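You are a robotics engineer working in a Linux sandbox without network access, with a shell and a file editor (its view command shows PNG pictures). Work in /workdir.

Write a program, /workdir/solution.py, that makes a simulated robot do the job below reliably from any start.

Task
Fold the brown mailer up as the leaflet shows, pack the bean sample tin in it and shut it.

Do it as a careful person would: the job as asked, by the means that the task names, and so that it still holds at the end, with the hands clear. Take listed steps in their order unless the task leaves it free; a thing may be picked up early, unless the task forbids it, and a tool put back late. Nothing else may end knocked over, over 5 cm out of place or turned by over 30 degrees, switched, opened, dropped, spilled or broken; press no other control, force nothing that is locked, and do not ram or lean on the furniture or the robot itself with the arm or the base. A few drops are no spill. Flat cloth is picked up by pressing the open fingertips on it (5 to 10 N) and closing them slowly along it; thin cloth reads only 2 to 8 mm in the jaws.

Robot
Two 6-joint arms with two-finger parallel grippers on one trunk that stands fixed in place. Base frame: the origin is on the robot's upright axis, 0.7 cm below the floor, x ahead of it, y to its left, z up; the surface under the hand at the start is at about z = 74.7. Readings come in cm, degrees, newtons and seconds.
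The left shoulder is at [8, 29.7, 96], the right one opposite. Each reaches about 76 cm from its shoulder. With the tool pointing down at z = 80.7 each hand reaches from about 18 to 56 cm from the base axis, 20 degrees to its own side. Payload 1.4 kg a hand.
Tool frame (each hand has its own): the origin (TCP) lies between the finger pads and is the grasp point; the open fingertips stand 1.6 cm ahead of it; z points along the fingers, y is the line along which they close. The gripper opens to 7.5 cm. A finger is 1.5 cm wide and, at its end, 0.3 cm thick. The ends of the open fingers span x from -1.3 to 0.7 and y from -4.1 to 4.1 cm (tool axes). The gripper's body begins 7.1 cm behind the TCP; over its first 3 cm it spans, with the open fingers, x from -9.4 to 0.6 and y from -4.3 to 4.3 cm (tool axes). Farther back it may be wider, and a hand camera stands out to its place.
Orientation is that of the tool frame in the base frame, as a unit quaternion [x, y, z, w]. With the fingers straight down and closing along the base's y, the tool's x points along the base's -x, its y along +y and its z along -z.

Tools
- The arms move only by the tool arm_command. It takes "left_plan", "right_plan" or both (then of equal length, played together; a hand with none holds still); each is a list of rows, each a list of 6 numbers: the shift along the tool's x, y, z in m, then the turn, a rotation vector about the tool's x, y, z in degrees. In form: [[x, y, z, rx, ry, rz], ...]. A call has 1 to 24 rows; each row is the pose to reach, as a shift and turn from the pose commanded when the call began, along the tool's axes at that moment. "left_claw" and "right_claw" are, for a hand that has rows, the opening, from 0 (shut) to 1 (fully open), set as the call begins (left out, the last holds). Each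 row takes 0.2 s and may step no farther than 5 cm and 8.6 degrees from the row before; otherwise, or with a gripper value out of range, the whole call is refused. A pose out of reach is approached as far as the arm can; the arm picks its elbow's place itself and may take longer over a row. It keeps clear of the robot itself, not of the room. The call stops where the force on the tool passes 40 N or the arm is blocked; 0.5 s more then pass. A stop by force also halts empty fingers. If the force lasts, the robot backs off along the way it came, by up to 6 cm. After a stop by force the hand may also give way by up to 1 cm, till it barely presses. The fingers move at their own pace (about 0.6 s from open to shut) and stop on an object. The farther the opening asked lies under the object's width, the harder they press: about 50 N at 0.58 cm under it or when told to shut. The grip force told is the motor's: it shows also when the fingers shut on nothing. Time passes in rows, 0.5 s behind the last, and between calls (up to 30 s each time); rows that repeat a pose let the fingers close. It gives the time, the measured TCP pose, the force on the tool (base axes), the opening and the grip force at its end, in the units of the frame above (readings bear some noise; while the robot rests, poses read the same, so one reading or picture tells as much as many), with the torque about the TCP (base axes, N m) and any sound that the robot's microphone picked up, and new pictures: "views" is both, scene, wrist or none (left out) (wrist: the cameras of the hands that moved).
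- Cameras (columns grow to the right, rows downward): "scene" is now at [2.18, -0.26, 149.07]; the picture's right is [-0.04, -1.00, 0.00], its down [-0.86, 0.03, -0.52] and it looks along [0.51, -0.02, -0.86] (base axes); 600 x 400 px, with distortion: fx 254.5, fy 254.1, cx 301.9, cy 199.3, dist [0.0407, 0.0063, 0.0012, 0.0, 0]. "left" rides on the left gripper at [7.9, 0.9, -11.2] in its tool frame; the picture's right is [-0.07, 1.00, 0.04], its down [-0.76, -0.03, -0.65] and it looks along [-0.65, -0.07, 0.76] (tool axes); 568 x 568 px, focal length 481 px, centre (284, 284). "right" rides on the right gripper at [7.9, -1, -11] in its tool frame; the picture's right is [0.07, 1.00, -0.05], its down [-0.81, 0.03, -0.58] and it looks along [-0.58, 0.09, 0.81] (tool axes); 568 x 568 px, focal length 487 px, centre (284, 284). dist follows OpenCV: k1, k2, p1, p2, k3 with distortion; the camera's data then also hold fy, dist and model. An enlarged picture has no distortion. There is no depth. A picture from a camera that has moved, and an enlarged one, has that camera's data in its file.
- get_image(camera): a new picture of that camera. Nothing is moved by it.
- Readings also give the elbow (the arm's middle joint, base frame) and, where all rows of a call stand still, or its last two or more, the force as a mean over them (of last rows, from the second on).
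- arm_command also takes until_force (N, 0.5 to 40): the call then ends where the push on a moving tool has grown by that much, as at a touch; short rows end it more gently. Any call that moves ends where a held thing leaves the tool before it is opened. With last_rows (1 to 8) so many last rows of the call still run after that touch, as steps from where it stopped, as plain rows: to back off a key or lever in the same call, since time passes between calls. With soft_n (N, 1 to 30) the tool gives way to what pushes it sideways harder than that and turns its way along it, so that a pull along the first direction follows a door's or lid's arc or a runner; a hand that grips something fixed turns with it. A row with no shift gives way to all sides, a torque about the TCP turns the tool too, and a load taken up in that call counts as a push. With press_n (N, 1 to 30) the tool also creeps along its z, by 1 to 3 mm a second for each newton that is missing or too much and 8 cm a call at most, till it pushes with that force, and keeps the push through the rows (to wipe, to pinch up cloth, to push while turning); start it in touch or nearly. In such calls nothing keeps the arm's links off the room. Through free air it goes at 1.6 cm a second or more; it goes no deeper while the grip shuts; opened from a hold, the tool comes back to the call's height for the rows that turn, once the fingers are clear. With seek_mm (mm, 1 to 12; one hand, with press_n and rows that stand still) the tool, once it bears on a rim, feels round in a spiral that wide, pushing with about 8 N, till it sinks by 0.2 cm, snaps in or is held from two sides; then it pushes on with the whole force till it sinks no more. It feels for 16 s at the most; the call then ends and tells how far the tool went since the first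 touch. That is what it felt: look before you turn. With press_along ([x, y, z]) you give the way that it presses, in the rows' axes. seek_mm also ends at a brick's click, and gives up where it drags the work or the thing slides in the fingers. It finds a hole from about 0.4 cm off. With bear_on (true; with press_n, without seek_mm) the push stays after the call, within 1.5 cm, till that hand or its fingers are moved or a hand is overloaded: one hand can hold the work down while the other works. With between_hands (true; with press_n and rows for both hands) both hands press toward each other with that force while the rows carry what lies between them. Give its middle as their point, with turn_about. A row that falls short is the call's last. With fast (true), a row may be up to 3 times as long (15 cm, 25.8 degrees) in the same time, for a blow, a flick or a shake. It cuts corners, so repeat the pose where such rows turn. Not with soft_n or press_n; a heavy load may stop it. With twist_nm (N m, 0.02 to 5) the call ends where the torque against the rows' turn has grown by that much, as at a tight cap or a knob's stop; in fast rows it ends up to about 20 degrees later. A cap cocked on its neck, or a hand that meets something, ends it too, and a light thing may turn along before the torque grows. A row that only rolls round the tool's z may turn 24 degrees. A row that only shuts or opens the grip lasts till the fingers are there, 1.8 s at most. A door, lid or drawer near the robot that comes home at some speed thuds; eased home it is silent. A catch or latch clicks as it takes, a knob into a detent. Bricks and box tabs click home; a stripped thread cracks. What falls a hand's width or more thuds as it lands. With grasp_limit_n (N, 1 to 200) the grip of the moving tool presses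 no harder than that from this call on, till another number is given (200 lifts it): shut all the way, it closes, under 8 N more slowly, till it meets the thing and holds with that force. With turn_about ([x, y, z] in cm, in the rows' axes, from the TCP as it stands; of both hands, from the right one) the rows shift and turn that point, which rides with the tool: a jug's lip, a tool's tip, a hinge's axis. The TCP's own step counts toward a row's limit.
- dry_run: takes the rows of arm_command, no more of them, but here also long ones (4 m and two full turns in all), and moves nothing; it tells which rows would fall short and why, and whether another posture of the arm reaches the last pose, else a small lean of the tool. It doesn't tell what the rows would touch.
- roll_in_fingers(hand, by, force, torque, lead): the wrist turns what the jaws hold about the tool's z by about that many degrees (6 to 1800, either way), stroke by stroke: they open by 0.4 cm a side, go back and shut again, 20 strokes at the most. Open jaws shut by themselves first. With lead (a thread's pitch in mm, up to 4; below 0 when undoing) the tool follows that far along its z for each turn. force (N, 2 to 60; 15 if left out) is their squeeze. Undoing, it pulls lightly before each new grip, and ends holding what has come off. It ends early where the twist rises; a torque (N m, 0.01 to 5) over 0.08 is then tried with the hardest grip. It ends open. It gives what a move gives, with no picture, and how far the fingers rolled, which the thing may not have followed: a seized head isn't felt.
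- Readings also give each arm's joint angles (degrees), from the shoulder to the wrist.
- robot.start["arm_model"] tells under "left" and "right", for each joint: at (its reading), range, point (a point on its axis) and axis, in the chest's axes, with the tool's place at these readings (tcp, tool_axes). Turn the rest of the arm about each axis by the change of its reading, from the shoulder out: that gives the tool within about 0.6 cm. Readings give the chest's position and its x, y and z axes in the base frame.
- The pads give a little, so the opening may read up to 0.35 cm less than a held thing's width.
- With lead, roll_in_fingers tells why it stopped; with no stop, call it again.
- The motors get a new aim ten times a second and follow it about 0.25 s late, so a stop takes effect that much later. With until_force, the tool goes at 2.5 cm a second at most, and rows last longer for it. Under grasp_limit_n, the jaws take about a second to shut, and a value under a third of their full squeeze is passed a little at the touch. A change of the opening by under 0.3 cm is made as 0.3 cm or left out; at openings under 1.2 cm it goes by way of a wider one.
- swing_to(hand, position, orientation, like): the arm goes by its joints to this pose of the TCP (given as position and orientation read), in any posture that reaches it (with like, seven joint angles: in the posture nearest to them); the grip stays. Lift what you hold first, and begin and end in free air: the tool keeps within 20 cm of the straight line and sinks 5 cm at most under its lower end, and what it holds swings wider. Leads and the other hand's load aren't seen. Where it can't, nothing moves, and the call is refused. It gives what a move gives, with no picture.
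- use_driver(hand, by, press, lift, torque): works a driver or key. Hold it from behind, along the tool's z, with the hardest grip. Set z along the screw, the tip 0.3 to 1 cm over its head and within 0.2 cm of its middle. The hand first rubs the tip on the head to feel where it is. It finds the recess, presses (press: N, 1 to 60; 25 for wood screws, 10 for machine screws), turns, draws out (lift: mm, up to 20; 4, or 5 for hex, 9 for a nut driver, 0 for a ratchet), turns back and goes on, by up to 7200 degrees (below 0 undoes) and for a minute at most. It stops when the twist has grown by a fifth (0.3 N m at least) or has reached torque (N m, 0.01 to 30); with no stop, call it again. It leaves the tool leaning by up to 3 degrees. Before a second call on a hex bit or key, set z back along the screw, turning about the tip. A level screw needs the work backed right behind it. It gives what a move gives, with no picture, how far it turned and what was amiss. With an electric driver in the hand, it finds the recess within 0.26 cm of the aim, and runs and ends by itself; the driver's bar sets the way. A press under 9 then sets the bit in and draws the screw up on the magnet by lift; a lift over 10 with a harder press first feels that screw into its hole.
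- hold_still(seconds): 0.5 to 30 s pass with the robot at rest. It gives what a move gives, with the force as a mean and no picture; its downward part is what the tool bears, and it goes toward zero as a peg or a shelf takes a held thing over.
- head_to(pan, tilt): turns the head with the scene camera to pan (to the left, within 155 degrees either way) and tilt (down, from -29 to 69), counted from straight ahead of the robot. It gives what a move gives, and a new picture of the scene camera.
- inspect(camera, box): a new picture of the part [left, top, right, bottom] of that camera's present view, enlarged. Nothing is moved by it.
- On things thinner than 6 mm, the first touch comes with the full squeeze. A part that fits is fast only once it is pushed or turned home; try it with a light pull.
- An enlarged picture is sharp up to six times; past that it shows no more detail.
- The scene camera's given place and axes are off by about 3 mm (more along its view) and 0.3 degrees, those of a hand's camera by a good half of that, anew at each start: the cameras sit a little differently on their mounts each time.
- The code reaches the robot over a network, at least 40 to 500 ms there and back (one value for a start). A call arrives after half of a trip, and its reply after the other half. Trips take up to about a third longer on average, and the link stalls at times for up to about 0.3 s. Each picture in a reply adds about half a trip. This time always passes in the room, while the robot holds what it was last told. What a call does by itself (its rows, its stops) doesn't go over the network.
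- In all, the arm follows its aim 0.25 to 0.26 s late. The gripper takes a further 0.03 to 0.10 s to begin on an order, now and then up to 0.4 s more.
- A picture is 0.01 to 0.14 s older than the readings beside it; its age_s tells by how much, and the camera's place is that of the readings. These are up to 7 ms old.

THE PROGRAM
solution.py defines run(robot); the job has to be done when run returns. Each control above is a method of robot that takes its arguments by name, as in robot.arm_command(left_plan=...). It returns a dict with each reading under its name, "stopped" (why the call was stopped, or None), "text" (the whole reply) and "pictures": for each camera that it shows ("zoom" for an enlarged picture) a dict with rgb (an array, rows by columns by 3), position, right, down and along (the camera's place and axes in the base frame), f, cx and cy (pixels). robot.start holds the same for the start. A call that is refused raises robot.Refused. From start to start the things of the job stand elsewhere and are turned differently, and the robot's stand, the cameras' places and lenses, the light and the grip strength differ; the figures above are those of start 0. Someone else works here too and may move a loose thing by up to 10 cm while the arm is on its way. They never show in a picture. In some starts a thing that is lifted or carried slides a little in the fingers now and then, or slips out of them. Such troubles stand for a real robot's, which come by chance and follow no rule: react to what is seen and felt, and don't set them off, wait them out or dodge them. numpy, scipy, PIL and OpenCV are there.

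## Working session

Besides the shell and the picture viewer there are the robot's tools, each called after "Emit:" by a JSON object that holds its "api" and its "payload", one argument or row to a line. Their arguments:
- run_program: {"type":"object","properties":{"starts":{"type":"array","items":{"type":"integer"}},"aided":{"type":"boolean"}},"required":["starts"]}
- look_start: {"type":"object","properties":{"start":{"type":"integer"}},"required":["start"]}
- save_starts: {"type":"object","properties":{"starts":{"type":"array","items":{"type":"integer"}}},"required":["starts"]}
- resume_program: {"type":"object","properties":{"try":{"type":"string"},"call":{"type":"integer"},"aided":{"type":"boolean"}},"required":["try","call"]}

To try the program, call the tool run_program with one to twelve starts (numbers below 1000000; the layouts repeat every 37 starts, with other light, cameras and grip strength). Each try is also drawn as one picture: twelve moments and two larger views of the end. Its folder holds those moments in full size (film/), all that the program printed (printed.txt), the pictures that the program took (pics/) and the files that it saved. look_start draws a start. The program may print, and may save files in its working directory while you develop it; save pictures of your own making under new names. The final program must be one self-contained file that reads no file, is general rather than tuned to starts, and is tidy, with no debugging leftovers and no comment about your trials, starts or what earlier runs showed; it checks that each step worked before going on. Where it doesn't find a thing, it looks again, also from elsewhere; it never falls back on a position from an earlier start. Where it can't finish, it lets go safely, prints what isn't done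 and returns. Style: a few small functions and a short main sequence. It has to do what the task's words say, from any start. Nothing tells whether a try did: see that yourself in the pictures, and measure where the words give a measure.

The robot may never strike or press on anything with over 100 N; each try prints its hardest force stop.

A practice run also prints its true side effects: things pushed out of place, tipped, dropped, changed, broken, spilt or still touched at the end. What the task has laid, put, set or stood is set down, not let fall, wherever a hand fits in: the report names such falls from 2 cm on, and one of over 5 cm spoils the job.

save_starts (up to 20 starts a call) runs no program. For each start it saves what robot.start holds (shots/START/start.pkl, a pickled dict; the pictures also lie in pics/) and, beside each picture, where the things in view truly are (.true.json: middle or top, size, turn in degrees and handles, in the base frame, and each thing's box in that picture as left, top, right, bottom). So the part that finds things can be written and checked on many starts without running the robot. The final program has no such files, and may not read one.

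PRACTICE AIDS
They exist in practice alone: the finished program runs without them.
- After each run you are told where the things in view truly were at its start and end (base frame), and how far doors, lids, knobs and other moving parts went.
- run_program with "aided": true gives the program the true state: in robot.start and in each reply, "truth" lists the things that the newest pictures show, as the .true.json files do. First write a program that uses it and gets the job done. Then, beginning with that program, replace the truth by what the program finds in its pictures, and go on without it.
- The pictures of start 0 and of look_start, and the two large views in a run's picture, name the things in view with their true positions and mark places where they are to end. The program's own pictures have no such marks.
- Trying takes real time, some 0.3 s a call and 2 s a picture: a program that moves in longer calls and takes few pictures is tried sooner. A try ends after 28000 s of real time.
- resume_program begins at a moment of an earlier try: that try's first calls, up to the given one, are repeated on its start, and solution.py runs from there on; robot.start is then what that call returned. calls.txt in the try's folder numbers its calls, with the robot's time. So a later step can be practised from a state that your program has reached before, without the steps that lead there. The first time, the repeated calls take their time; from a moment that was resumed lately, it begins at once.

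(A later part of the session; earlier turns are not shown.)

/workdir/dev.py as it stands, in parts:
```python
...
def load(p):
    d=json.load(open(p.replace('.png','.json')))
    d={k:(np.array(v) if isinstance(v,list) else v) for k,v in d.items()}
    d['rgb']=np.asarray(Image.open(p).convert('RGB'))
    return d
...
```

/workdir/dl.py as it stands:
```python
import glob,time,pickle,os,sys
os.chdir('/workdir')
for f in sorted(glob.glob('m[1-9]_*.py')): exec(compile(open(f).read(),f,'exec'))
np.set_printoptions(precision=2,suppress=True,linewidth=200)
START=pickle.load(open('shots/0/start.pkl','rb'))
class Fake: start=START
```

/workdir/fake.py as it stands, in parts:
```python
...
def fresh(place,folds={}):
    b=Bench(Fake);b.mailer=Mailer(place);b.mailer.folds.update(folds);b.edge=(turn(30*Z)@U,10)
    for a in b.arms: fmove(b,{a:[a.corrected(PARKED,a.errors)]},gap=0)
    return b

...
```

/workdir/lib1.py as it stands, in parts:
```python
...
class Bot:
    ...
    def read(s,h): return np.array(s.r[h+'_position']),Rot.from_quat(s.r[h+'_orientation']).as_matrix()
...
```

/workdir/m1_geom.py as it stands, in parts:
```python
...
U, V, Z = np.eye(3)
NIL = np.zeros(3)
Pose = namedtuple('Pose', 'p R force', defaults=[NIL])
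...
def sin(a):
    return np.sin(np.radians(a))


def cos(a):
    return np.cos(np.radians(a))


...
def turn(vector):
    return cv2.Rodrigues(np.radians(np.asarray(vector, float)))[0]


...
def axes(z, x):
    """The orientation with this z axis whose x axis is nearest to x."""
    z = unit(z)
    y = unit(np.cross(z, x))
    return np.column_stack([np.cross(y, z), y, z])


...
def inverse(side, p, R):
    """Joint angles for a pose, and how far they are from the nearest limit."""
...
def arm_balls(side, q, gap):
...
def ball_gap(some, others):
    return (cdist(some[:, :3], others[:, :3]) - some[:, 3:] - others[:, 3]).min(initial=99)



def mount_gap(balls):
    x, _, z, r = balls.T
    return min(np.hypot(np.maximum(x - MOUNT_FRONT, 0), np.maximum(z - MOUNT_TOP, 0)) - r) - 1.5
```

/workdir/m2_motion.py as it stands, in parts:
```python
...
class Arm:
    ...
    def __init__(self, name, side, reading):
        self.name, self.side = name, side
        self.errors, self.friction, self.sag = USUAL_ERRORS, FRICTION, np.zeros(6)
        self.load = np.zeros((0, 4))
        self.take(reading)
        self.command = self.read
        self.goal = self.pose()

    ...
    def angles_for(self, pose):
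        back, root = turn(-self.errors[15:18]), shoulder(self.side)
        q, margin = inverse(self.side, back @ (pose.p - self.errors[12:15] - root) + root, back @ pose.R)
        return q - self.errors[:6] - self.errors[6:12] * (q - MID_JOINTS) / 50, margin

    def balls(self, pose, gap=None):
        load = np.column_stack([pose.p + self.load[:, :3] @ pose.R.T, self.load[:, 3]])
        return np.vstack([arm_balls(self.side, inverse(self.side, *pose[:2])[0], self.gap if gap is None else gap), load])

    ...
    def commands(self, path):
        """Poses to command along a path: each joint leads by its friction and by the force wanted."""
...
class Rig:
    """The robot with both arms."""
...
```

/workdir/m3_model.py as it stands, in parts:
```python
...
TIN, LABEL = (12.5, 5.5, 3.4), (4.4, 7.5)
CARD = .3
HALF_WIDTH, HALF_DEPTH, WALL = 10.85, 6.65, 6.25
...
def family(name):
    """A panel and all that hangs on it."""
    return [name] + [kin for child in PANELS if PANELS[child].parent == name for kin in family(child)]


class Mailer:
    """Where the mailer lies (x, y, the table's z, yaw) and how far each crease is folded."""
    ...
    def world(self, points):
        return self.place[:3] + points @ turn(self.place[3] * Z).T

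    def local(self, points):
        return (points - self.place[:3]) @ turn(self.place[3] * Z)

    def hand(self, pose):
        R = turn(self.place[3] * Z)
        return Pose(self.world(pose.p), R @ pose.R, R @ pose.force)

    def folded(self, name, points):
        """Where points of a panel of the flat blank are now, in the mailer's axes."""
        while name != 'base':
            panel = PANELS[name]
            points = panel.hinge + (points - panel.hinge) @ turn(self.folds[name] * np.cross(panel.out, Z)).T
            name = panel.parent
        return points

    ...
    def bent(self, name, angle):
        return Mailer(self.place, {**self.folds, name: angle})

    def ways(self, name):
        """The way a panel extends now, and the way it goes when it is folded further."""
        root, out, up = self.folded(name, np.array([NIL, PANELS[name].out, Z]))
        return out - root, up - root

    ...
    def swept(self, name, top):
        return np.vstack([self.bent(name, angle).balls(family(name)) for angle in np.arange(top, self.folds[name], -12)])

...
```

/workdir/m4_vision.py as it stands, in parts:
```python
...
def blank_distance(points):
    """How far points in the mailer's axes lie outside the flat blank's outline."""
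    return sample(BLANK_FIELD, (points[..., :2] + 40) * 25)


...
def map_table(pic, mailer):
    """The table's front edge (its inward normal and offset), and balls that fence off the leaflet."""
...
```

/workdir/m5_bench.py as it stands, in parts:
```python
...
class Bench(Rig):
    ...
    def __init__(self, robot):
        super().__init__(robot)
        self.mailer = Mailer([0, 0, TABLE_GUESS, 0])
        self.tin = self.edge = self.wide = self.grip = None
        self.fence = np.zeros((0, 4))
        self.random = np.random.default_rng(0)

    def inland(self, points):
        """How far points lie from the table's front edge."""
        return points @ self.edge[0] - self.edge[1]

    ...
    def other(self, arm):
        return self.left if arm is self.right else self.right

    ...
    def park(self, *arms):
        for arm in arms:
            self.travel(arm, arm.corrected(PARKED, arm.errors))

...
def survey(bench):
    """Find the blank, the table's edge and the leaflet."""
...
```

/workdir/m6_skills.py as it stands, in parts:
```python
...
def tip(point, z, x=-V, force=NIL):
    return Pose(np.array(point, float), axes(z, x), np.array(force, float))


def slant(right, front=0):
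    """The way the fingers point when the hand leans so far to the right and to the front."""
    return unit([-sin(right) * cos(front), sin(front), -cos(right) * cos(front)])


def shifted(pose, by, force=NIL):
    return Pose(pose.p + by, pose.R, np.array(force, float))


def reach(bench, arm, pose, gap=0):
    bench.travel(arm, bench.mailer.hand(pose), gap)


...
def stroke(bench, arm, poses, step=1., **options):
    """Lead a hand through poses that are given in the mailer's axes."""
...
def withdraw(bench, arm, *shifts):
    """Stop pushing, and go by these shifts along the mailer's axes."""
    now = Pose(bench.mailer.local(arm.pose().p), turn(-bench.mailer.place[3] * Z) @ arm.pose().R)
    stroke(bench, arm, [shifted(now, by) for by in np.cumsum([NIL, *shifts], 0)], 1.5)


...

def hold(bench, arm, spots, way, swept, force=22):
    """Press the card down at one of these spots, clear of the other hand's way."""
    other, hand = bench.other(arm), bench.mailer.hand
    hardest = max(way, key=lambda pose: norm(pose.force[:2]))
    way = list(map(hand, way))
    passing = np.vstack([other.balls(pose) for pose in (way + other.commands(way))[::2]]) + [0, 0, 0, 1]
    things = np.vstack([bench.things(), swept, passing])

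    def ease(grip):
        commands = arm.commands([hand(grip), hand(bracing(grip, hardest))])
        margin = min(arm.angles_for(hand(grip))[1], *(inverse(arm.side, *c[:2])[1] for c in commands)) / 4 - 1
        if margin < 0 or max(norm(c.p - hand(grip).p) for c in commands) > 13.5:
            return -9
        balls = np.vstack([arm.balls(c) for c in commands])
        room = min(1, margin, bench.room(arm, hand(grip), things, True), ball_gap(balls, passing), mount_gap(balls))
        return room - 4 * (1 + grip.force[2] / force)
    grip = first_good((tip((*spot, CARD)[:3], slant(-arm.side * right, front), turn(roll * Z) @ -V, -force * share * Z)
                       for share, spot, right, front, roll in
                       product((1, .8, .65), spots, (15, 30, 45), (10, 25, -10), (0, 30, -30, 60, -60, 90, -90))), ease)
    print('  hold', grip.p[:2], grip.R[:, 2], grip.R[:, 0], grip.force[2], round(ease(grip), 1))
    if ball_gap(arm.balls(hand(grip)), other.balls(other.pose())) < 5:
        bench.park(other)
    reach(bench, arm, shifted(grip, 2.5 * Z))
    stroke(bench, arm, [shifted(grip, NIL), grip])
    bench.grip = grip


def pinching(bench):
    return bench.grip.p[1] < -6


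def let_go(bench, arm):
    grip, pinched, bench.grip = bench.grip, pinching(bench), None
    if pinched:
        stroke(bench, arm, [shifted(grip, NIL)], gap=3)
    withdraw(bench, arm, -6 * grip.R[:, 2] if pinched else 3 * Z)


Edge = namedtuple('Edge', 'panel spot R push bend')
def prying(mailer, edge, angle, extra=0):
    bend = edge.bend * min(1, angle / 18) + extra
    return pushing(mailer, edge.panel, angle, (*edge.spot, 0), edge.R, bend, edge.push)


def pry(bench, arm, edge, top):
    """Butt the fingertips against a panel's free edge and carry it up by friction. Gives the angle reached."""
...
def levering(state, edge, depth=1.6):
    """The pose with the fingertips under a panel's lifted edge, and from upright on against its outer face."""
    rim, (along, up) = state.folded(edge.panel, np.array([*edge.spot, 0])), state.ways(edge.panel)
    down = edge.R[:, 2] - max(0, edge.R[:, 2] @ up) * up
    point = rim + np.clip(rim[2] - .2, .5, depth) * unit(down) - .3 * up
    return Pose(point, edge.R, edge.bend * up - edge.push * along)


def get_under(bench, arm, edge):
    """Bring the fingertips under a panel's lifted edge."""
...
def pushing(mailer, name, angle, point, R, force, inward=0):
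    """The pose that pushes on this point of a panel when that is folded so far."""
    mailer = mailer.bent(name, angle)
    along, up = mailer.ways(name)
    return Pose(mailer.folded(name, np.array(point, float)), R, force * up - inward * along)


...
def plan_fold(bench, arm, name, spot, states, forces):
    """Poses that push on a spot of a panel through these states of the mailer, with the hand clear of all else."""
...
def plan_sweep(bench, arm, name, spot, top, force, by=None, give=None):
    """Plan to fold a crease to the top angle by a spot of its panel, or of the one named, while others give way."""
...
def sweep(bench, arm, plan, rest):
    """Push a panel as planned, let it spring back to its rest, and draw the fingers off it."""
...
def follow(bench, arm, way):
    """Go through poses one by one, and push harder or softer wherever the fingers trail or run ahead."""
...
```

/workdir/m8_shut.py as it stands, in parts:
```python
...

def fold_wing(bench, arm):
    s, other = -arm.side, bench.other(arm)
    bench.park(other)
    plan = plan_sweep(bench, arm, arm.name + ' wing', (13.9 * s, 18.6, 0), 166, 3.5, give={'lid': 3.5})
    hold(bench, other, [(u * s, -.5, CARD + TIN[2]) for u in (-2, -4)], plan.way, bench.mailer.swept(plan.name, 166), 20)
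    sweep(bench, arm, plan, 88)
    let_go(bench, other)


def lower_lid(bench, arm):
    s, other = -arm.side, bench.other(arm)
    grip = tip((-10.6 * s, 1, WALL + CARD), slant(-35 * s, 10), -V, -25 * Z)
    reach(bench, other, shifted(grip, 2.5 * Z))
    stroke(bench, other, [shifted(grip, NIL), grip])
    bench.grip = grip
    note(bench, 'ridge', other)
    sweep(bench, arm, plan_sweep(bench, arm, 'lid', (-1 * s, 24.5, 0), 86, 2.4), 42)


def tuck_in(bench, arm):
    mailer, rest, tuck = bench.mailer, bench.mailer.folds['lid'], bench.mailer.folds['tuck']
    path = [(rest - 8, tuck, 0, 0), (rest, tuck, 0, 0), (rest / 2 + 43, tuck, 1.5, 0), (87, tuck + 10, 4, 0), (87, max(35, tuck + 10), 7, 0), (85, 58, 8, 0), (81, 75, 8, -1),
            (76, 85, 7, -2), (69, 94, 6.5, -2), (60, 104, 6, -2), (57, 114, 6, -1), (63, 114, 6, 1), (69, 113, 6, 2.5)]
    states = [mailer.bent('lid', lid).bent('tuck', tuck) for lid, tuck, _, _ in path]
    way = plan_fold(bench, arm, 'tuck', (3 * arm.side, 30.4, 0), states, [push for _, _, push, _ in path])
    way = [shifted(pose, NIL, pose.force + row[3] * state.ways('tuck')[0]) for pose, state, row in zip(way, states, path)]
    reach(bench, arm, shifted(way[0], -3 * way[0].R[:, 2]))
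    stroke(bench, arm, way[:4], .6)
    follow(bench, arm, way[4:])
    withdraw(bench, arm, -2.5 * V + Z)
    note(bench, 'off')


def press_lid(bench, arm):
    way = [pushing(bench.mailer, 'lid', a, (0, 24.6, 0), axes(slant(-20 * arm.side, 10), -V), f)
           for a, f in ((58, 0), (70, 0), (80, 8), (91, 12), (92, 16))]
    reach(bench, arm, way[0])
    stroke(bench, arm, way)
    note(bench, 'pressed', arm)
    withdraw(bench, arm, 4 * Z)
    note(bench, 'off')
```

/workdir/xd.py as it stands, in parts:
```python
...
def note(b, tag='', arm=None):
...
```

View /tmp/a.png

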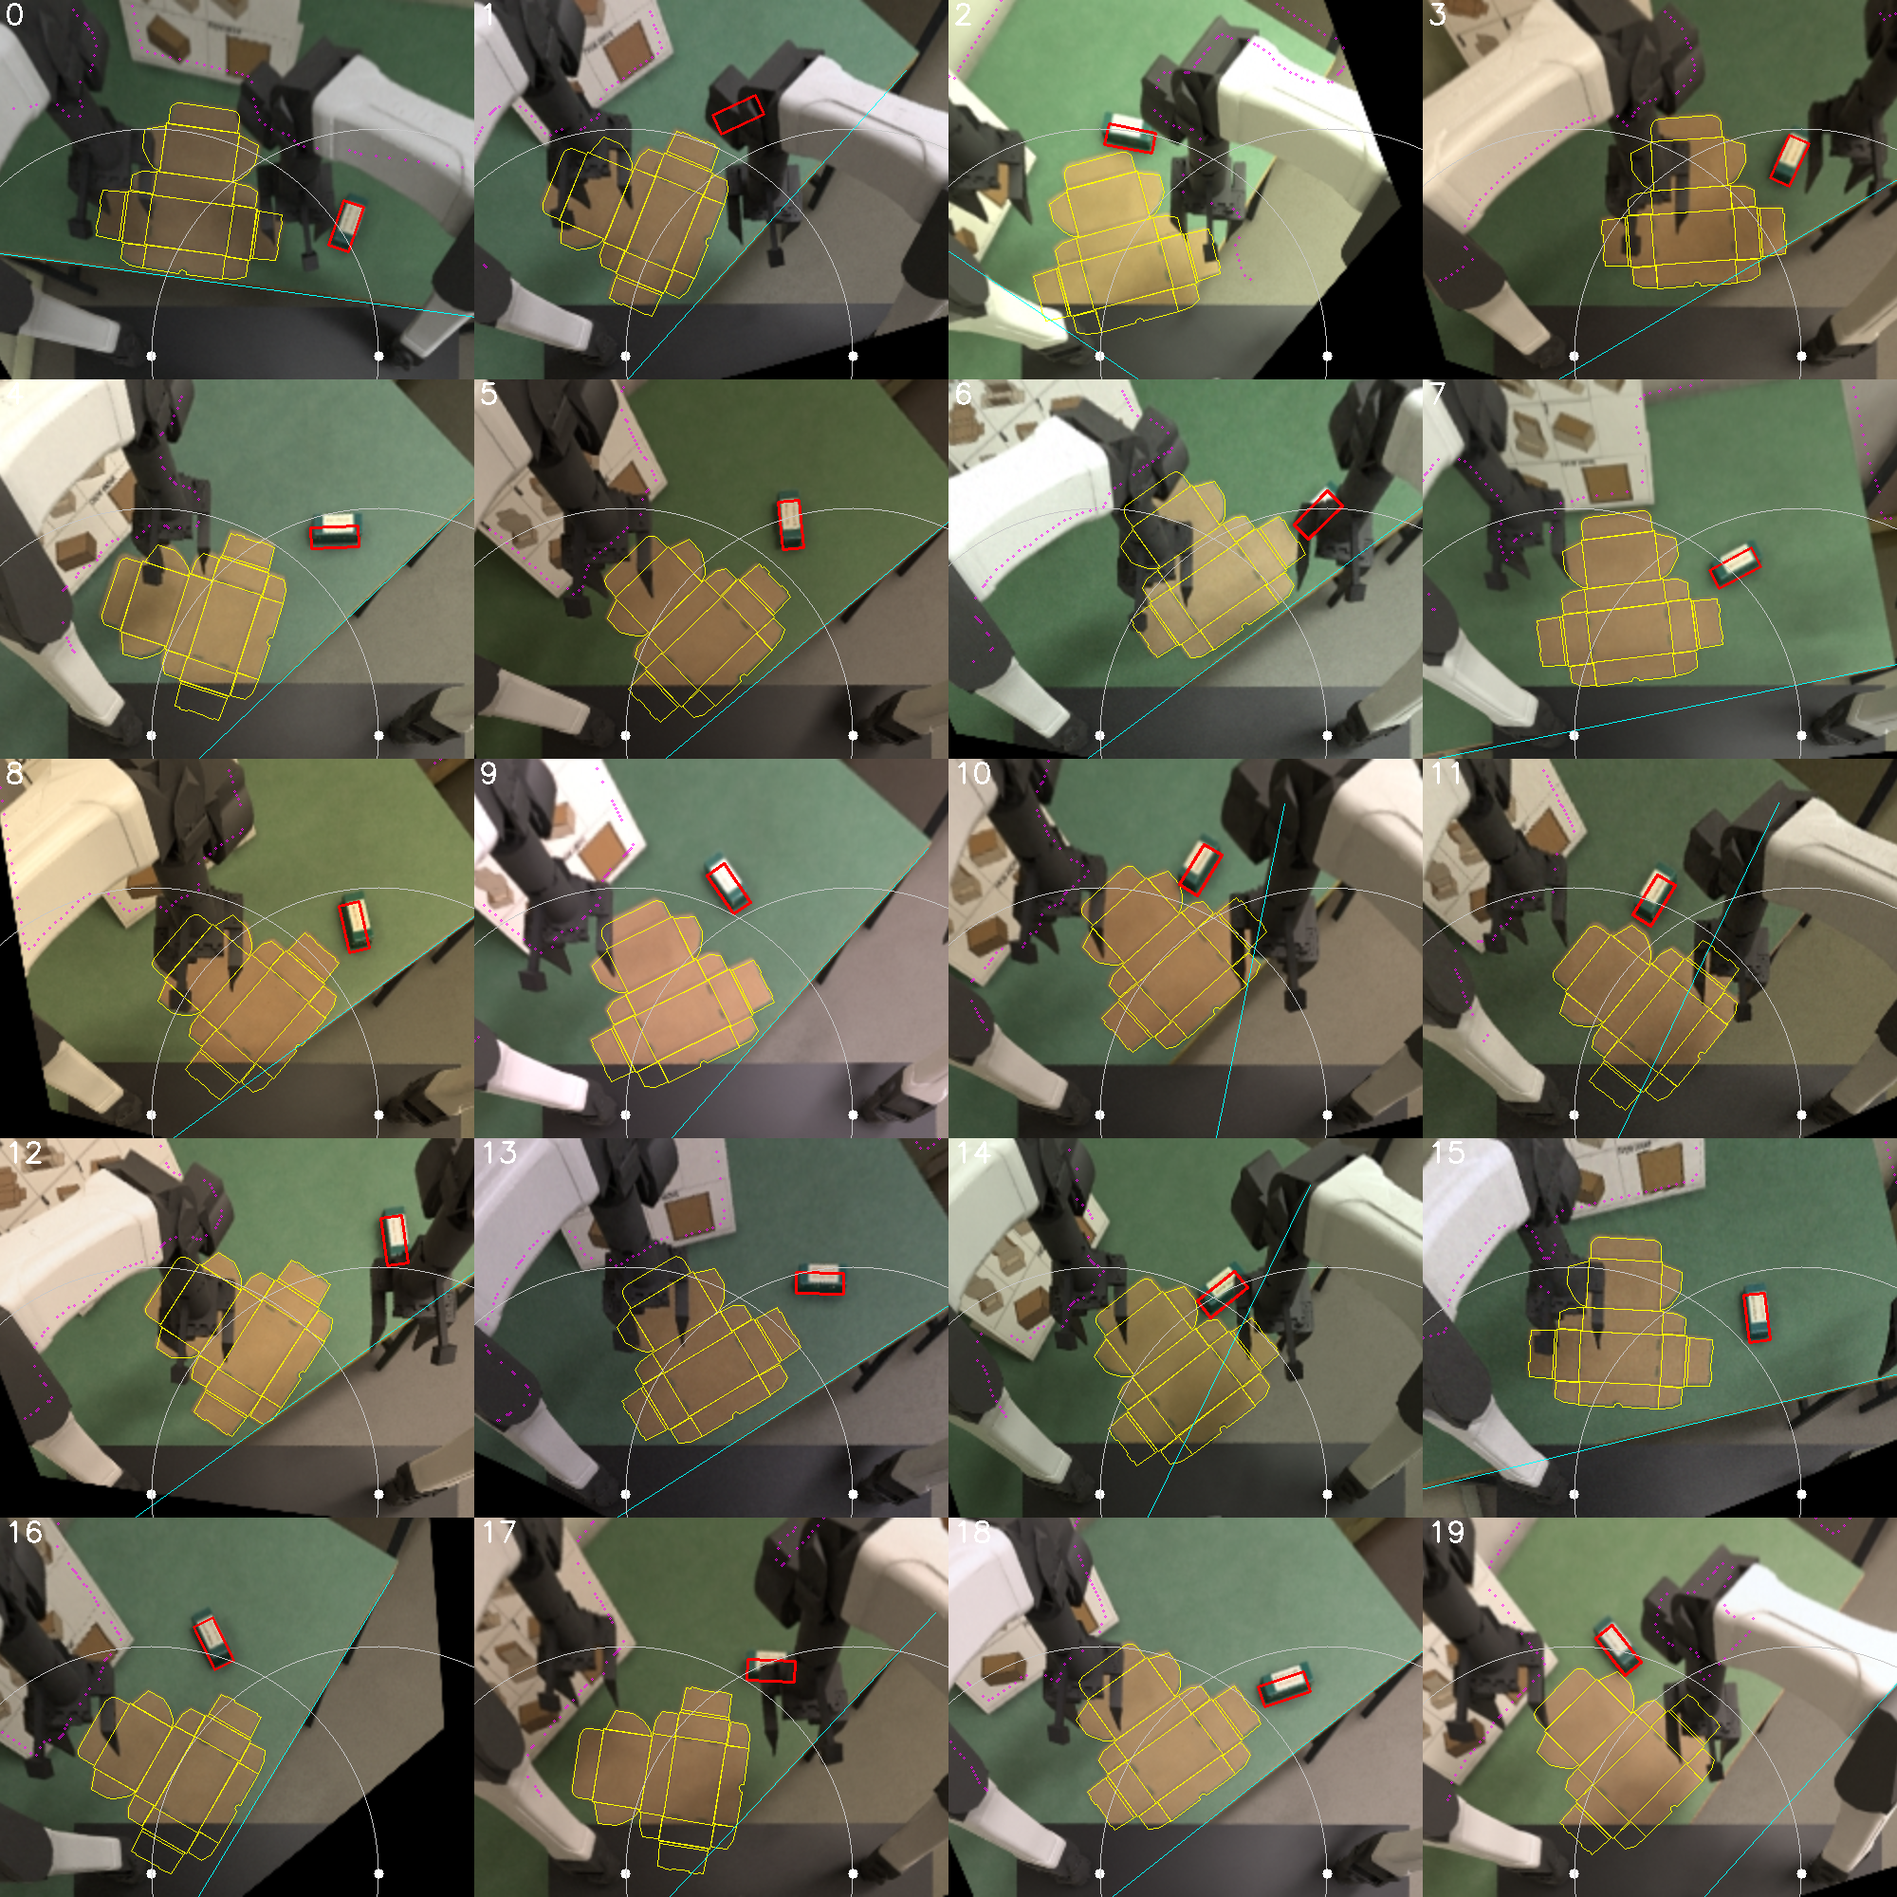

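```bash
cd /workdir && mkdir -p old/c6 && cp m*.py xd.py old/c6/ && cat > m7_steps.py <<'E'


# ---------------------------------------------------------------- front wall and back wall

def settled(angle):
    """Where a crease comes to rest after it was folded so far."""
    return .55 * angle - 3


def wedge(bench, arm, way):
    """Slide the leaning fingers under a lifted flap as far as its root, and lift what it hangs on."""
    reach(bench, arm, shifted(way[0], 2 * Z - 9.5 * U))
    stroke(bench, arm, [shifted(way[0], -8.5 * U, -Z), shifted(way[0], -5 * U, 3 * U - Z), shifted(way[0], NIL, 4 * U - Z)], .7)
    note(bench, 'under', arm)
    stroke(bench, arm, [shifted(pose, NIL, pose.force + (1 + .4 * pose.force[2]) * U) for pose in way])
    note(bench, 'lifted', arm)


def lift_flap(bench, edge, spots, force):
    hold(bench, bench.right, spots, [prying(bench.mailer, edge, a) for a in range(0, 60, 10)], force)
    bench.mailer.folds[edge.panel] = settled(pry(bench, bench.left, edge, 33))


def lift_ear(bench):
    lift_flap(bench, Edge('left front ear', (-16.65, -9.3), axes(slant(0, 5), -V), 7, 1.5), product((4, 6), (-2, 0, 2)), 24)


def lift_front(bench):
    way = [pushing(bench.mailer, 'front', a, (-9, -11.3, -min(.5, a / 20)), turn(-.55 * a * U) @ axes(slant(-54, 3), -V),
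                   7 * min(1, a / 14)) for a in range(0, 46, 5)]
    hold(bench, bench.right, product((4, 6), (2, 0)), way, 24, bench.mailer.swept('front', 95))
    wedge(bench, bench.left, way)
    stroke(bench, bench.left, [shifted(way[3], NIL), shifted(way[3], -9 * U)])
    bench.mailer.folds['front'] = settled(50)


def raise_front(bench):
    def lever(angle):
        lean = slant(np.interp(angle, [60, 100], [-20, -30]), np.interp(angle, [30, 80], [16, 0]))
        return Edge('front', (-5, -12.9), axes(lean, -U), np.interp(angle, [50, 90], [6, 3]), 5.5)
    way = [levering(bench.mailer.bent('front', a), lever(a)) for a in np.linspace(bench.mailer.folds['front'], 92, 16)]
    hold(bench, bench.right, product((4, 6), (2, 0)), way, 24, bench.mailer.swept('front', 95))
    get_under(bench, bench.left, lever(0))
    stroke(bench, bench.left, way)
    note(bench, '92', bench.left)
    stroke(bench, bench.left, [shifted(pose, NIL) for pose in way[:4:-2]] + [shifted(way[4], 3 * Z - V)])
    bench.mailer.folds['front'] = settled(95)


def lift_wing(bench):
    lift_flap(bench, Edge('left wing', (-15.05, 20), axes(slant(0, 28), -V), 10, 3.3), [(6, 17), (12, 19), (6, 11)], 20)


def lid_way(mailer, angles, radius):
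    return [pushing(mailer, 'back', a, [-8, HALF_DEPTH + radius, np.interp(a, [0, 10, 120, 160], [0, -.6, -.6, -.1])],
                    axes(slant(np.interp(a, [90, 160], [-55, -35]), np.interp(a, [30, 90, 160], [24, 18, 5])), -V),
                    33 / radius * np.clip((a - mailer.folds['back']) / 15, 0, 1),
                    np.interp(a, [70, 100, 150], [0, 14 / radius, 0])) for a in angles]


def lift_lid(bench):
    way = lid_way(bench.mailer, range(0, 96, 5), 11)
    hold(bench, bench.right, product((2, 4), (0, 1, -1)), way, 21, bench.mailer.swept('back', 98))
    wedge(bench, bench.left, way)
    stroke(bench, bench.left, [shifted(pose, NIL) for pose in way[:6:-1]] + [shifted(way[7], -10 * U)], 2)
    bench.mailer.folds['back'] = settled(90)


def swing_lid(bench):
    way = lid_way(bench.mailer, np.linspace(bench.mailer.folds['back'] - 12, 135, 20), 14)
    hold(bench, bench.right, [(16, 0), (18, 0), (20, 0)], way, 26, bench.mailer.swept('back', 175))
    reach(bench, bench.left, shifted(way[0], -3 * U))
    stroke(bench, bench.left, way, 1.5)
    note(bench, '135', bench.left)
    stroke(bench, bench.left, [shifted(pose, NIL) for pose in way[:3:-1]] + [shifted(way[4], -6 * U)], 2)
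    bench.mailer.folds['back'] = settled(125)


def raise_back(bench):
    plan = plan_sweep(bench, bench.left, 'back', (-8, 12, 0), 154, 8)
    hold(bench, bench.right, [(16, 0), (18, 0), (20, 0)], plan.way, 26, bench.mailer.swept('back', 175))
    sweep(bench, bench.left, plan, 88)
    bench.mailer.folds.update({'left back ear': -15, 'right back ear': -15})


# ---------------------------------------------------------------- ears and side walls

def front_grip(angle):
    R = turn((90 - angle) * U)
    return Pose(R @ [-6, 0, 3] - HALF_DEPTH * V, R @ axes(slant(-30), -U), -16 * Z)


def pinch_front(bench):
    """Hold the front wall upright with the left hand, and the mailer down by it."""
    arm, grip = bench.left, shifted(front_grip(90), NIL)
    start = shifted(grip, min(0, 1.1 - WALL * cos(bench.mailer.folds['front'])) * V)
    way = [shifted(start, -4 * grip.R[:, 2]), start, shifted(grip, NIL, 5 * V)]
    hold(bench, bench.right, product((5, 7), (0, 2)), way, 20, bench.mailer.swept('front', 90))
    reach(bench, arm, way[0], 4)
    stroke(bench, arm, way[1:])
    stroke(bench, arm, [grip] * 6, gap=0, grasp_limit_n=200)
    bench.mailer.folds['front'] = 90
    let_go(bench)
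    stroke(bench, arm, [front_grip(90)])
    bench.holder, bench.grip = arm, front_grip(90)
    note(bench, 'pinched %.2f' % arm.gap, arm)


def steady(bench, arm, way, force=22):
    """Hold the mailer down with the other hand, unless that has it by the front wall."""
    if not pinching(bench):
        hold(bench, bench.other(arm), product(np.array([3, 5, 7]) * arm.side, (0, -2, -4)), way, force)


def fold_ear(bench, arm, wall):
    plan = plan_sweep(bench, arm, f'{arm.name} {wall} ear', (-14.8 * arm.side, 8.6 if wall == 'back' else -10.3, 0), 163, 2)
    steady(bench, arm, plan.way, 20)
    sweep(bench, arm, plan, 89)


def nudge_back(bench):
    sweep(bench, bench.right, plan_sweep(bench, bench.right, 'back', (7.5, 28, 0), 93, .3, 'tuck'), 89)


def flatten_wing(bench):
    plan = plan_sweep(bench, bench.left, 'left wing', (-13.7, 18.3, CARD), -42, 3.5, give={'lid': 2})
    steady(bench, bench.left, plan.way)
    sweep(bench, bench.left, plan, -3)


def inner_edge(arm, lean, push, bend):
    return Edge(arm.name + ' inner', (-23.85 * arm.side, -1.5), axes(slant(-lean * arm.side, 25), -V), push, bend)


def lift_inner(bench, arm):
    edge = inner_edge(arm, 4, 9.5, 3)
    steady(bench, arm, [prying(bench.mailer, edge, a) for a in range(0, 70, 10)])
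    bench.mailer.folds[edge.panel] = settled(pry(bench, arm, edge, 52) - 8)


def raise_side(bench, arm):
    mailer, (outer, _, inner) = bench.mailer, family(arm.name + ' outer')
    way = [levering(mailer.bent(outer, wall).bent(inner, mailer.folds[inner] + min(wall, 20)),
                    inner_edge(arm, 38, max(0, 3.5 - wall / 15), 1.6 + wall / 70))
           for wall in np.linspace(mailer.folds[outer], 90, 16)]
    steady(bench, arm, way)
    if pinching(bench):
        bench.grip = front_grip(78)
    get_under(bench, arm, inner_edge(arm, 38, 0, 0))
    stroke(bench, arm, way)
    note(bench, 'top', arm)
    stroke(bench, arm, [shifted(pose, NIL) for pose in way[:5:-2]] + [shifted(way[6], Z - 4 * arm.side * U)], 1.5)
    mailer.folds[outer] = settled(90)


def straddling(mailer, arm, folds, lean, force):
    """The pose with one finger on the inner wall, near its crease, and the other finger outside."""
    s, names = -arm.side, family(arm.name + ' outer')
    state = Mailer(mailer.place, {**mailer.folds, **dict(zip(names, folds))})
    finger = state.folded(names[2], np.array([18.9 * s, -.5, -.1]))
    return tip(finger + STRADDLE / 2 * (s * cos(lean) * U - sin(lean) * Z), slant(lean * s, 27), -V,
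               force * state.ways(names[2])[1])


STRADDLE = 4.8


def roll_side(bench, arm):
    s, mailer, names = -arm.side, bench.mailer, family(arm.name + ' outer')
    rest, _, flap = (mailer.folds[name] for name in names)
    way = [straddling(mailer, arm, (wall, 4, flap), 50, np.interp(wall, [rest, 90], [0, 2.5]))
           for wall in np.linspace(rest - 10, 90, 8)]
    over = [shifted(straddling(mailer, arm, (90, top, 50), lean, 0), NIL, -force * (s * cos(dip) * U + sin(dip) * Z))
            for top, lean, dip, force in ((25, 48, 50, 13.5), (55, 42, 62, 13.5), (80, 30, 85, 11))]
    down = tip((10.2 * s, -.5, 1.4), slant(0, 20), -V, -2 * s * U - 5 * Z)
    steady(bench, arm, [shifted(pose, -2 * s * U, pose.force) for pose in way + over + [down] * 2])
    reach(bench, arm, shifted(way[0], 3 * s * U), STRADDLE)
    stroke(bench, arm, way)
    if pinching(bench):
        bench.grip = front_grip(91)
    for pose in over:
        stroke(bench, arm, [pose], .3)
        note(bench, 'over', arm)
    stroke(bench, arm, [down], .4, gap=2.6, grasp_limit_n=200)
    note(bench, 'down %.2f' % arm.gap, arm)
    for _ in range(3):
        stroke(bench, arm, [shifted(down, .3 * s * U, -s * U)] * 4, gap=0)
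        note(bench, 'shut %.2f' % arm.gap, arm)
        shut = arm.gap < 1.1
        stroke(bench, arm, [down], gap=2.6)
        if shut:
            break
    withdraw(bench, arm, -7 * down.R[:, 2])
    mailer.folds.update(dict.fromkeys(names, 90))


def seat_side(bench, arm):
    pose = tip((-10.3 * arm.side, 0, WALL + CARD), slant(0, 10), -arm.side * U)
    reach(bench, arm, shifted(pose, 2.5 * Z))
    stroke(bench, arm, [pose, shifted(pose, NIL, -22 * Z)])
    note(bench, 'seat', arm)
    withdraw(bench, arm, 3 * Z)
E
python3 - <<'E'
s=open('m6_skills.py').read()
s=s.replace("def hold(bench, arm, spots, way, swept, force=22):","def hold(bench, arm, spots, way, force, swept=NOTHING):")
s=s.replace("""    if ball_gap(arm.balls(hand(grip)), other.balls(other.pose())) < 5:
        bench.park(other)
    reach(bench, arm, shifted(grip, 2.5 * Z))
    stroke(bench, arm, [shifted(grip, NIL), grip])
    bench.grip = grip
""","""    bear_down(bench, arm, grip)


def bear_down(bench, arm, grip):
    reach(bench, arm, shifted(grip, 2.5 * Z))
    stroke(bench, arm, [shifted(grip, NIL), grip])
    bench.holder, bench.grip = arm, grip
""")
s=s.replace("return bench.grip.p[1] < -6","return bench.grip is not None and bench.grip.p[1] < -5")
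s=s.replace("""def let_go(bench, arm):
    grip, pinched, bench.grip = bench.grip, pinching(bench), None
""","""def let_go(bench):
    arm, grip, pinched = bench.holder, bench.grip, pinching(bench)
    bench.holder = bench.grip = None
""")
s=s.replace("if margin < 0 or max(","if margin < 0 or bench.inland(hand(grip).p) < 1.5 or max(")
open('m6_skills.py','w').write(s)
s=open('m1_geom.py').read()
s=s.replace("NIL = np.zeros(3)","NIL, NOTHING = np.zeros(3), np.zeros((0, 4))")
open('m1_geom.py','w').write(s)
for f in ('m2_motion.py','m5_bench.py'):
    s=open(f).read();s=s.replace("np.zeros((0, 4))","NOTHING").replace("self.wide = self.grip = None","self.wide = self.holder = self.grip = None");open(f,'w').write(s)
s=open('m8_shut.py').read()
a=s.index('def fold_wing')
s=s[:a]+'''def fold_wing(bench, arm):
    s = -arm.side
    plan = plan_sweep(bench, arm, arm.name + ' wing', (13.9 * s, 18.6, 0), 166, 3.5, give={'lid': 3.5})
    hold(bench, bench.other(arm), [(u * s, -.5, CARD + TIN[2]) for u in (-2, -4)], plan.way, 20,
         bench.mailer.swept(plan.name, 166))
    sweep(bench, arm, plan, 88)


def hold_ridge(bench):
    bear_down(bench, bench.left, tip((-10.6, 1, WALL + CARD), slant(-35, 10), -V, -25 * Z))
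    note(bench, 'ridge', bench.left)


def lower_lid(bench):
    hold_ridge(bench)
    sweep(bench, bench.right, plan_sweep(bench, bench.right, 'lid', (-1, 24.5, 0), 86, 2.4), 48)


def tuck_in(bench):
    """Fold the tuck flap round the front wall's edge, lift the lid by it, and lead it in behind the wall."""
    arm, mailer = bench.right, bench.mailer
    rest, tuck = mailer.folds['lid'], mailer.folds['tuck']
    path = [(rest - 8, tuck, 0, 0), (rest, tuck, 0, 0), (rest / 2 + 43, tuck, 1.5, 0), (87 - tuck / 9, tuck + 10, 4, 0)]
    path += [row for row in ((87, 35, 5.5, 0), (85, 58, 6, 0), (81, 75, 6, -1)) if row[1] > tuck + 15]
    path += [(76, 85, 5.5, -1.5), (69, 94, 5, -1.5), (59, 104, 4.5, -1.5), (54, 118, 4.5, -1), (60, 122, 4.5, 1),
             (67, 120, 4.5, 2.5)]
    states = [mailer.bent('lid', lid).bent('tuck', tuck) for lid, tuck, _, _ in path]
    hold_ridge(bench)
    way = plan_fold(bench, arm, 'tuck', (-3, 30.4, 0), states, [push for _, _, push, _ in path])
    way = [shifted(pose, NIL, pose.force + row[3] * state.ways('tuck')[0]) for pose, state, row in zip(way, states, path)]
    reach(bench, arm, shifted(way[0], -3 * way[0].R[:, 2]))
    stroke(bench, arm, way[:4], .6)
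    follow(bench, arm, way[4:])
    withdraw(bench, arm, 1.5 * Z - V, Z - 2 * V)
    mailer.folds.update(lid=75, tuck=99)


def press_lid(bench):
    way = [pushing(bench.mailer, 'lid', a, (0, 22.5, 0), axes(slant(20, 10), -V), 0)
           for a in (bench.mailer.folds['lid'] - 10, bench.mailer.folds['lid'], 90)]
    reach(bench, bench.right, way[0])
    stroke(bench, bench.right, [way[1], shifted(way[2], NIL, -16 * Z)], .5)
    note(bench, 'pressed', bench.right)
    withdraw(bench, bench.right, 4 * Z)
    bench.mailer.folds.update(lid=90, tuck=90)
'''
open('m8_shut.py','w').write(s)
E
cat > t1.py <<'E'
exec(open('/workdir/fake.py').read())
REC=[];_f=Rig.move;CUR=['']
def rec(self,ways,step=2.5,gap=None,**o):
    import traceback
    st=[f.name for f in traceback.extract_stack()]
    for a,w in ways.items():
        if 'park' not in st and (a is not self.holder or pinching(self)) and 'hold' not in st:
            for p in (w[-1:] if 'travel' in st else w):
                R=turn(-self.mailer.place[3]*Z);REC.append((CUR[0],'sweep' in st or 'tuck_in' in st,a.side,self.mailer.local(p.p),R@p.R,R@p.force,a.gap))
    import io,contextlib
    with contextlib.redirect_stdout(io.StringIO()): return _f(self,ways,step,gap,**o)
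Rig.move=rec
b=fresh((41.5,6,75,-88));L,R=b.arms;b.edge=(turn(30*Z)@U,10)
for f,*a in [(lift_ear,),(lift_front,),(raise_front,),(lift_wing,),(lift_lid,),(swing_lid,),(raise_back,),(fold_ear,R,'back'),(pinch_front,),(fold_ear,R,'front'),(nudge_back,),(lift_inner,R),(raise_side,R),(roll_side,R),(let_go,),(seat_side,R),
  (fold_ear,L,'back'),(fold_ear,L,'front'),(flatten_wing,),(lift_inner,L),(raise_side,L),(roll_side,L),(seat_side,L),(fold_wing,R),(fold_wing,L),(lower_lid,),(tuck_in,),(press_lid,)]:
    t=time.time();CUR[0]=f.__name__;f(b,*a)
    if b.holder and not pinching(b): let_go(b)
    b.park(*[x for x in b.arms if x is not b.holder]);print(f.__name__,'%.1f'%(time.time()-t))
pickle.dump(REC,open('rec.pkl','wb'))
E
python3 t1.py | grep -v '^  plan\|^  hold' | tr '\n' ' '
```

```text
lift_ear 0.2 lift_front 0.2 raise_front 1.0 lift_wing 0.3 lift_lid 2.1 swing_lid 0.3   short 0.00raise_back 1.2   short -0.00fold_ear 3.3 pinch_front 1.8   short 0.00fold_ear 2.1   short -0.00nudge_back 0.4 lift_inner 0.1 raise_side 0.1 roll_side 0.2 let_go 0.1 seat_side 0.8   short -0.00fold_ear 6.9   short 0.00fold_ear 5.8   short -0.00flatten_wing 5.6 lift_inner 3.7 raise_side 4.4 roll_side 3.4 seat_side 0.8   short -0.00fold_wing 3.2   short -0.00fold_wing 4.8   short 0.00lower_lid 1.2 tuck_in 2.4 press_lid 0.1 
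```

```bash
cd /workdir && cat > t2.py <<'E'
exec(open('/workdir/fake.py').read())
REC=pickle.load(open('rec.pkl','rb'));b=fresh((41.5,6,75,-88));A={1:b.left,-1:b.right}
R2=[r for r in REC if not r[1]][::2]
for x in (38,41,44):
  print('x',x)
  for yaw in (-100,-90,-80,-70):
    o=''
    for y in (-5,2,9,16,23):
        m=Mailer((x,y,74,yaw));res=[];mo=[]
        for nm,sw,s,p,R,f,g in R2:
            c=A[s].commands([m.hand(Pose(p,R,f))])[0];q,mg=inverse(s,*c[:2]);res.append((mg,nm+'RL'[s>0]));mo.append((mount_gap(arm_balls(s,q,g)),nm+'RL'[s>0]))
        o+=' | %3.0f %-11s %4.1f %-11s'%(*min(res),*min(mo))
    print(yaw,o)
E
python3 t2.py
```

```text
x 38
-100  |   8 lift_wingL  -1.1 raise_frontL |  11 seat_sideR  -1.1 raise_frontL |   1 seat_sideR  -1.2 raise_frontL | -20 seat_sideR  -1.3 raise_frontL | -46 seat_sideR  -1.4 raise_frontL
-90  |   9 pinch_frontL -1.6 lift_frontL |  15 pinch_frontL -1.7 lift_frontL |  13 seat_sideR  -1.8 lift_frontL |   0 lift_frontR -1.7 lift_frontL | -10 seat_sideR  -1.7 raise_frontL
-80  |  -3 pinch_frontL -4.0 lift_frontL |   7 pinch_frontL -4.0 lift_frontL |   5 lift_frontR -4.0 lift_frontL |   0 lift_wingR  -4.0 lift_frontL |  -1 raise_frontL -4.0 lift_frontL
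-70  | -40 pinch_frontL -5.3 lift_frontL |  -9 pinch_frontL -4.5 lift_frontL |   0 lift_wingR  -4.0 lift_earL   |   0 lift_frontR -4.0 lift_earL   |   0 fold_earR   -4.0 lift_earL  
x 41
-100  |   0 lift_wingL   1.9 raise_frontL |   8 lift_wingL   1.9 raise_frontL |   1 lift_lidL    1.8 raise_frontL |  -9 seat_sideR   1.7 raise_frontL | -52 seat_sideR   1.7 raise_frontL
-90  |  10 lift_wingL   1.4 lift_frontL |  17 pinch_frontL  1.3 lift_frontL |   6 lift_frontR  1.2 lift_frontL |   0 raise_frontR  1.3 lift_frontL |  -7 seat_sideR   1.3 raise_frontL
-80  |  -3 pinch_frontL -3.3 lift_frontL |   8 lift_frontR -3.3 lift_frontL |   0 lift_wingR  -3.2 lift_frontL |   0 lift_frontR -3.2 lift_frontL |   0 raise_frontR -3.1 lift_frontL
-70  | -49 pinch_frontL -4.0 lift_frontL |  -4 pinch_frontL -4.0 lift_frontL |   0 lift_wingR  -4.0 lift_frontL |   0 lift_wingR  -4.0 lift_frontL |   0 lift_innerR -4.0 lift_frontL
x 44
-100  |   0 lift_wingL   4.9 raise_frontL |   0 lift_wingL   4.9 raise_frontL |   0 lift_lidL    4.8 raise_frontL |  -7 seat_sideR   4.7 raise_frontL | -42 seat_sideR   2.6 lift_lidR  
-90  |   0 lift_wingL   4.4 lift_frontL |   7 lift_wingL   4.3 lift_frontL |   0 lift_frontR  4.3 lift_frontL |   0 lift_lidL    4.4 lift_frontL |  -4 seat_sideR   2.7 lift_lidR  
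-80  |  -2 pinch_frontL -0.2 lift_frontL |   0 lift_frontR -0.2 lift_frontL |   0 lift_wingR  -0.2 lift_frontL |   0 press_lidR  -0.1 lift_frontL |   0 pinch_frontR -0.1 lift_frontL
-70  | -46 pinch_frontL -4.0 lift_frontL |  -1 pinch_frontL -4.0 lift_frontL |   0 raise_frontR -4.0 lift_frontL |   0 lift_wingR  -4.0 lift_frontL |   0 press_lidR  -4.0 lift_frontL
```

```bash
cd /workdir && sed -i "s/and 'hold' not in st:/and 'hold' not in st and 'let_go' not in st:/" t1.py && python3 t1.py >/dev/null && cat > t2.py <<'E'
exec(open('/workdir/fake.py').read())
REC=pickle.load(open('rec.pkl','rb'));b=fresh((41.5,6,75,-88));A={1:b.left,-1:b.right}
R2=[r for r in REC if not r[1]]
for pl in ((41,-5,74,-90),(41,10,74,-90),(41,15,74,-90),(41,20,74,-90),(43,15,74,-84),(43,20,74,-84)):
    m=Mailer(pl);res={}
    for nm,sw,s,p,R,f,g in R2:
        P=m.hand(Pose(p,R,f));c=A[s].commands([P])[0];q,mg=inverse(s,*c[:2]);k=nm+'RL'[s>0];res[k]=min(res.get(k,99),mg,A[s].angles_for(P)[1])
    print(pl,[(k,int(v)) for k,v in sorted(res.items(),key=lambda t:t[1]) if v<12])
m=Mailer((41,10,74,-90));B=np.vstack([A[s].balls(m.hand(Pose(p,R,f)),g) for nm,sw,s,p,R,f,g in REC]);N=np.repeat([r[0]+'RL'[r[2]>0] for r in REC],48);SW=np.repeat([r[1] for r in REC],48)
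B[:,:3]=m.local(B[:,:3])
LAY={}
for s in (0,2,4,5,8,11,13,14):
    d=pickle.load(open(f'runs/011_start{s}/survey.pkl','rb'));old=pickle.load(open('lay.pkl','rb'))[s];e,fe=map_table(d['wide'],Mailer(old[0]));LAY[s]=(old[0],old[1],e,fe);o=''
    for y in (0,5,10,15,20):
        m=Mailer((41,y,old[0][2],-90));G=(cdist(m.world(B[:,:3]),fe[:,:3])-B[:,3:]-3.2).min(1);G2=np.where(SW,99,G)
        o+=' | y%d %4.1f %-10s lid %4.1f in %4.1f'%(y,G2.min(),N[G2.argmin()],blank_distance(m.local(fe[:len(fe)//6,:3])).min()-3.2,m.world(np.array([25.,-1.5,0]))@e[0]-e[1])
    print(s,o)
pickle.dump(LAY,open('lay2.pkl','wb'))
E
python3 t2.py
```

```text
(41, -5, 74, -90) [('lift_wingL', 9), ('pinch_frontL', 10), ('roll_sideL', 10), ('seat_sideL', 10)]
(41, 10, 74, -90) []
(41, 15, 74, -90) [('roll_sideR', 8), ('seat_sideR', 8), ('raise_frontL', 10)]
(41, 20, 74, -90) [('seat_sideR', -8), ('press_lidR', -4), ('roll_sideR', 0), ('lift_lidL', 0), ('raise_frontL', 7)]
(43, 15, 74, -84) [('seat_sideR', 4), ('press_lidR', 4)]
(43, 20, 74, -84) [('seat_sideR', -13), ('press_lidR', -12), ('lift_lidL', 8), ('roll_sideR', 10), ('raise_frontL', 10)]
0  | y0 14.5 lift_wingL lid  2.7 in 18.3 | y5 15.5 lift_wingL lid  2.7 in 17.7 | y10 16.4 lift_wingL lid  3.8 in 17.0 | y15 17.4 lift_wingL lid  4.8 in 16.4 | y20 18.5 lift_wingL lid  5.2 in 15.7
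2  | y0 12.9 lift_lidL  lid 12.6 in -17.5 | y5  8.1 lift_lidL  lid 12.6 in -13.2 | y10  3.4 lift_lidL  lid 12.6 in -9.0 | y15 -0.9 lift_lidL  lid 11.9 in -4.7 | y20 -4.5 lift_lidL  lid  7.4 in -0.4
4  | y0  1.9 lift_lidL  lid 11.6 in -0.2 | y5 -1.8 lift_lidL  lid  7.6 in  3.3 | y10 -4.7 lift_lidL  lid  3.7 in  6.7 | y15 -5.4 lift_lidL  lid  0.4 in 10.2 | y20 -5.6 lift_lidL  lid -3.7 in 13.7
5  | y0 -3.4 lift_lidL  lid  8.4 in  1.9 | y5 -5.0 lift_lidL  lid  5.2 in  5.1 | y10 -5.0 lift_lidL  lid  0.6 in  8.3 | y15 -5.9 lift_lidL  lid -3.0 in 11.5 | y20 -6.5 swing_lidL lid -7.3 in 14.7
8  | y0 -1.0 lift_lidL  lid  3.0 in  2.6 | y5 -3.3 lift_lidL  lid -0.2 in  5.6 | y10 -4.6 lift_lidL  lid -3.0 in  8.5 | y15 -4.3 lift_lidL  lid -5.8 in 11.5 | y20 -4.3 lift_lidL  lid -7.8 in 14.5
11  | y0  8.1 lift_lidL  lid 13.2 in -7.9 | y5  4.9 lift_lidL  lid 13.2 in -4.0 | y10  1.6 lift_lidL  lid 11.0 in -0.2 | y15 -2.0 lift_lidL  lid  7.2 in  3.7 | y20 -4.9 lift_lidL  lid  3.4 in  7.6
13  | y0  4.5 lift_lidL  lid  0.9 in  2.4 | y5  3.6 lift_lidL  lid -0.4 in  5.1 | y10  2.5 lift_lidL  lid -1.3 in  7.8 | y15  2.2 lift_lidL  lid -3.4 in 10.5 | y20  2.2 lift_lidL  lid -4.3 in 13.1
14  | y0  3.7 lift_lidL  lid 12.6 in -10.9 | y5  0.0 lift_lidL  lid 12.6 in -6.7 | y10 -3.8 lift_lidL  lid  8.2 in -2.5 | y15 -5.4 lift_lidL  lid  4.0 in  1.8 | y20 -5.8 lift_lidL  lid -0.3 in  6.0
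```

```bash
cd /workdir && cat > t2.py <<'E'
exec(open('/workdir/fake.py').read())
REC=pickle.load(open('rec.pkl','rb'));b=fresh((41.5,6,75,-88));A={1:b.left,-1:b.right}
LAY=pickle.load(open('lay2.pkl','rb'))
for s,y in ((5,0),(14,10)):
    m=Mailer((41,y,LAY[s][0][2],-90));fe=LAY[s][3];out=[]
    for k,(nm,sw,sd,p,R,f,g) in enumerate(REC):
        B=A[sd].balls(m.hand(Pose(p,R,f)),g);G=(cdist(B[:,:3],fe[:,:3])-B[:,3:]-3.2).min(1);i=G.argmin();out.append((G[i],nm,k,i,p,m.local(B[i,:3])))
    seen={}
    for o in sorted(out,key=lambda t:t[0]):
        seen[o[1]]=seen.get(o[1],0)+1
        if seen[o[1]]<(6 if o[1]=='lift_lid' else 2) and o[0]<9: print(s,'%.1f'%o[0],*o[1:])
E
python3 t2.py
```

```text
5 -1.9 lift_lid 67 47 [-16.5  17.6   0. ] [-31.9  18.6  13.9]
5 -1.8 lift_lid 66 34 [-17.5  17.6   2. ] [-28.6  21.1   6.1]
5 -0.1 fold_ear 378 47 [-16.   10.7   4.9] [-29.8  20.4  17.1]
5 0.1 lift_lid 103 34 [-18.   16.1   5.8] [-29.1  19.6  10. ]
5 0.7 lift_lid 68 47 [-13.   17.7   0. ] [-28.1  18.4  14.2]
5 1.1 fold_wing 530 47 [-16.8   9.3  14.1] [-33.1  19.1  22.7]
5 4.9 swing_lid 104 47 [-11.   18.6   7.5] [-25.9  19.4  21.7]
5 5.3 lift_lid 69 47 [-8.  17.6  0. ] [-22.7  18.1  14.5]
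5 5.9 raise_back 142 47 [-10.8  11.3   6.1] [-22.9  21.1  20. ]
5 7.7 roll_side 479 12 [-21.7  -0.5   3.3] [-31.7   3.5   6.8]
5 7.9 raise_side 454 34 [-24.2  -0.8   0.4] [-33.6   2.4   7.6]
5 8.3 lift_wing 54 34 [-16.9  20.    3. ] [-19.9  22.6  14.7]
14 -3.8 lift_lid 67 47 [-16.5  17.6   0. ] [-32.9  19.1  12.8]
14 -2.9 lift_lid 66 47 [-17.5  17.6   2. ] [-34.   19.1  14.7]
14 -2.3 lift_lid 103 47 [-18.   16.1   5.8] [-34.6  17.8  18.3]
14 -0.7 fold_ear 378 47 [-16.   10.7   4.9] [-30.9  20.2  16. ]
14 -0.5 lift_lid 68 47 [-13.   17.7   0. ] [-29.   19.   13.2]
14 -0.3 fold_wing 530 47 [-16.8   9.3  14.1] [-33.9  18.1  20.9]
14 3.0 raise_side 454 34 [-24.2  -0.8   0.4] [-33.6   2.4   7.6]
14 3.6 swing_lid 104 47 [-11.   18.6   7.5] [-26.8  20.   20.9]
14 3.7 roll_side 479 47 [-21.7  -0.5   3.3] [-38.3  -0.1  16. ]
14 3.7 lift_front 27 47 [-18.  -11.3   0.7] [-35.   -2.1   8.2]
14 4.0 lift_lid 69 47 [-8.  17.6  0. ] [-23.5  18.7  13.8]
14 4.7 raise_back 142 47 [-10.8  11.3   6.1] [-24.   21.2  19. ]
14 7.5 lift_wing 54 34 [-16.9  20.    3. ] [-19.9  22.6  14.7]
```

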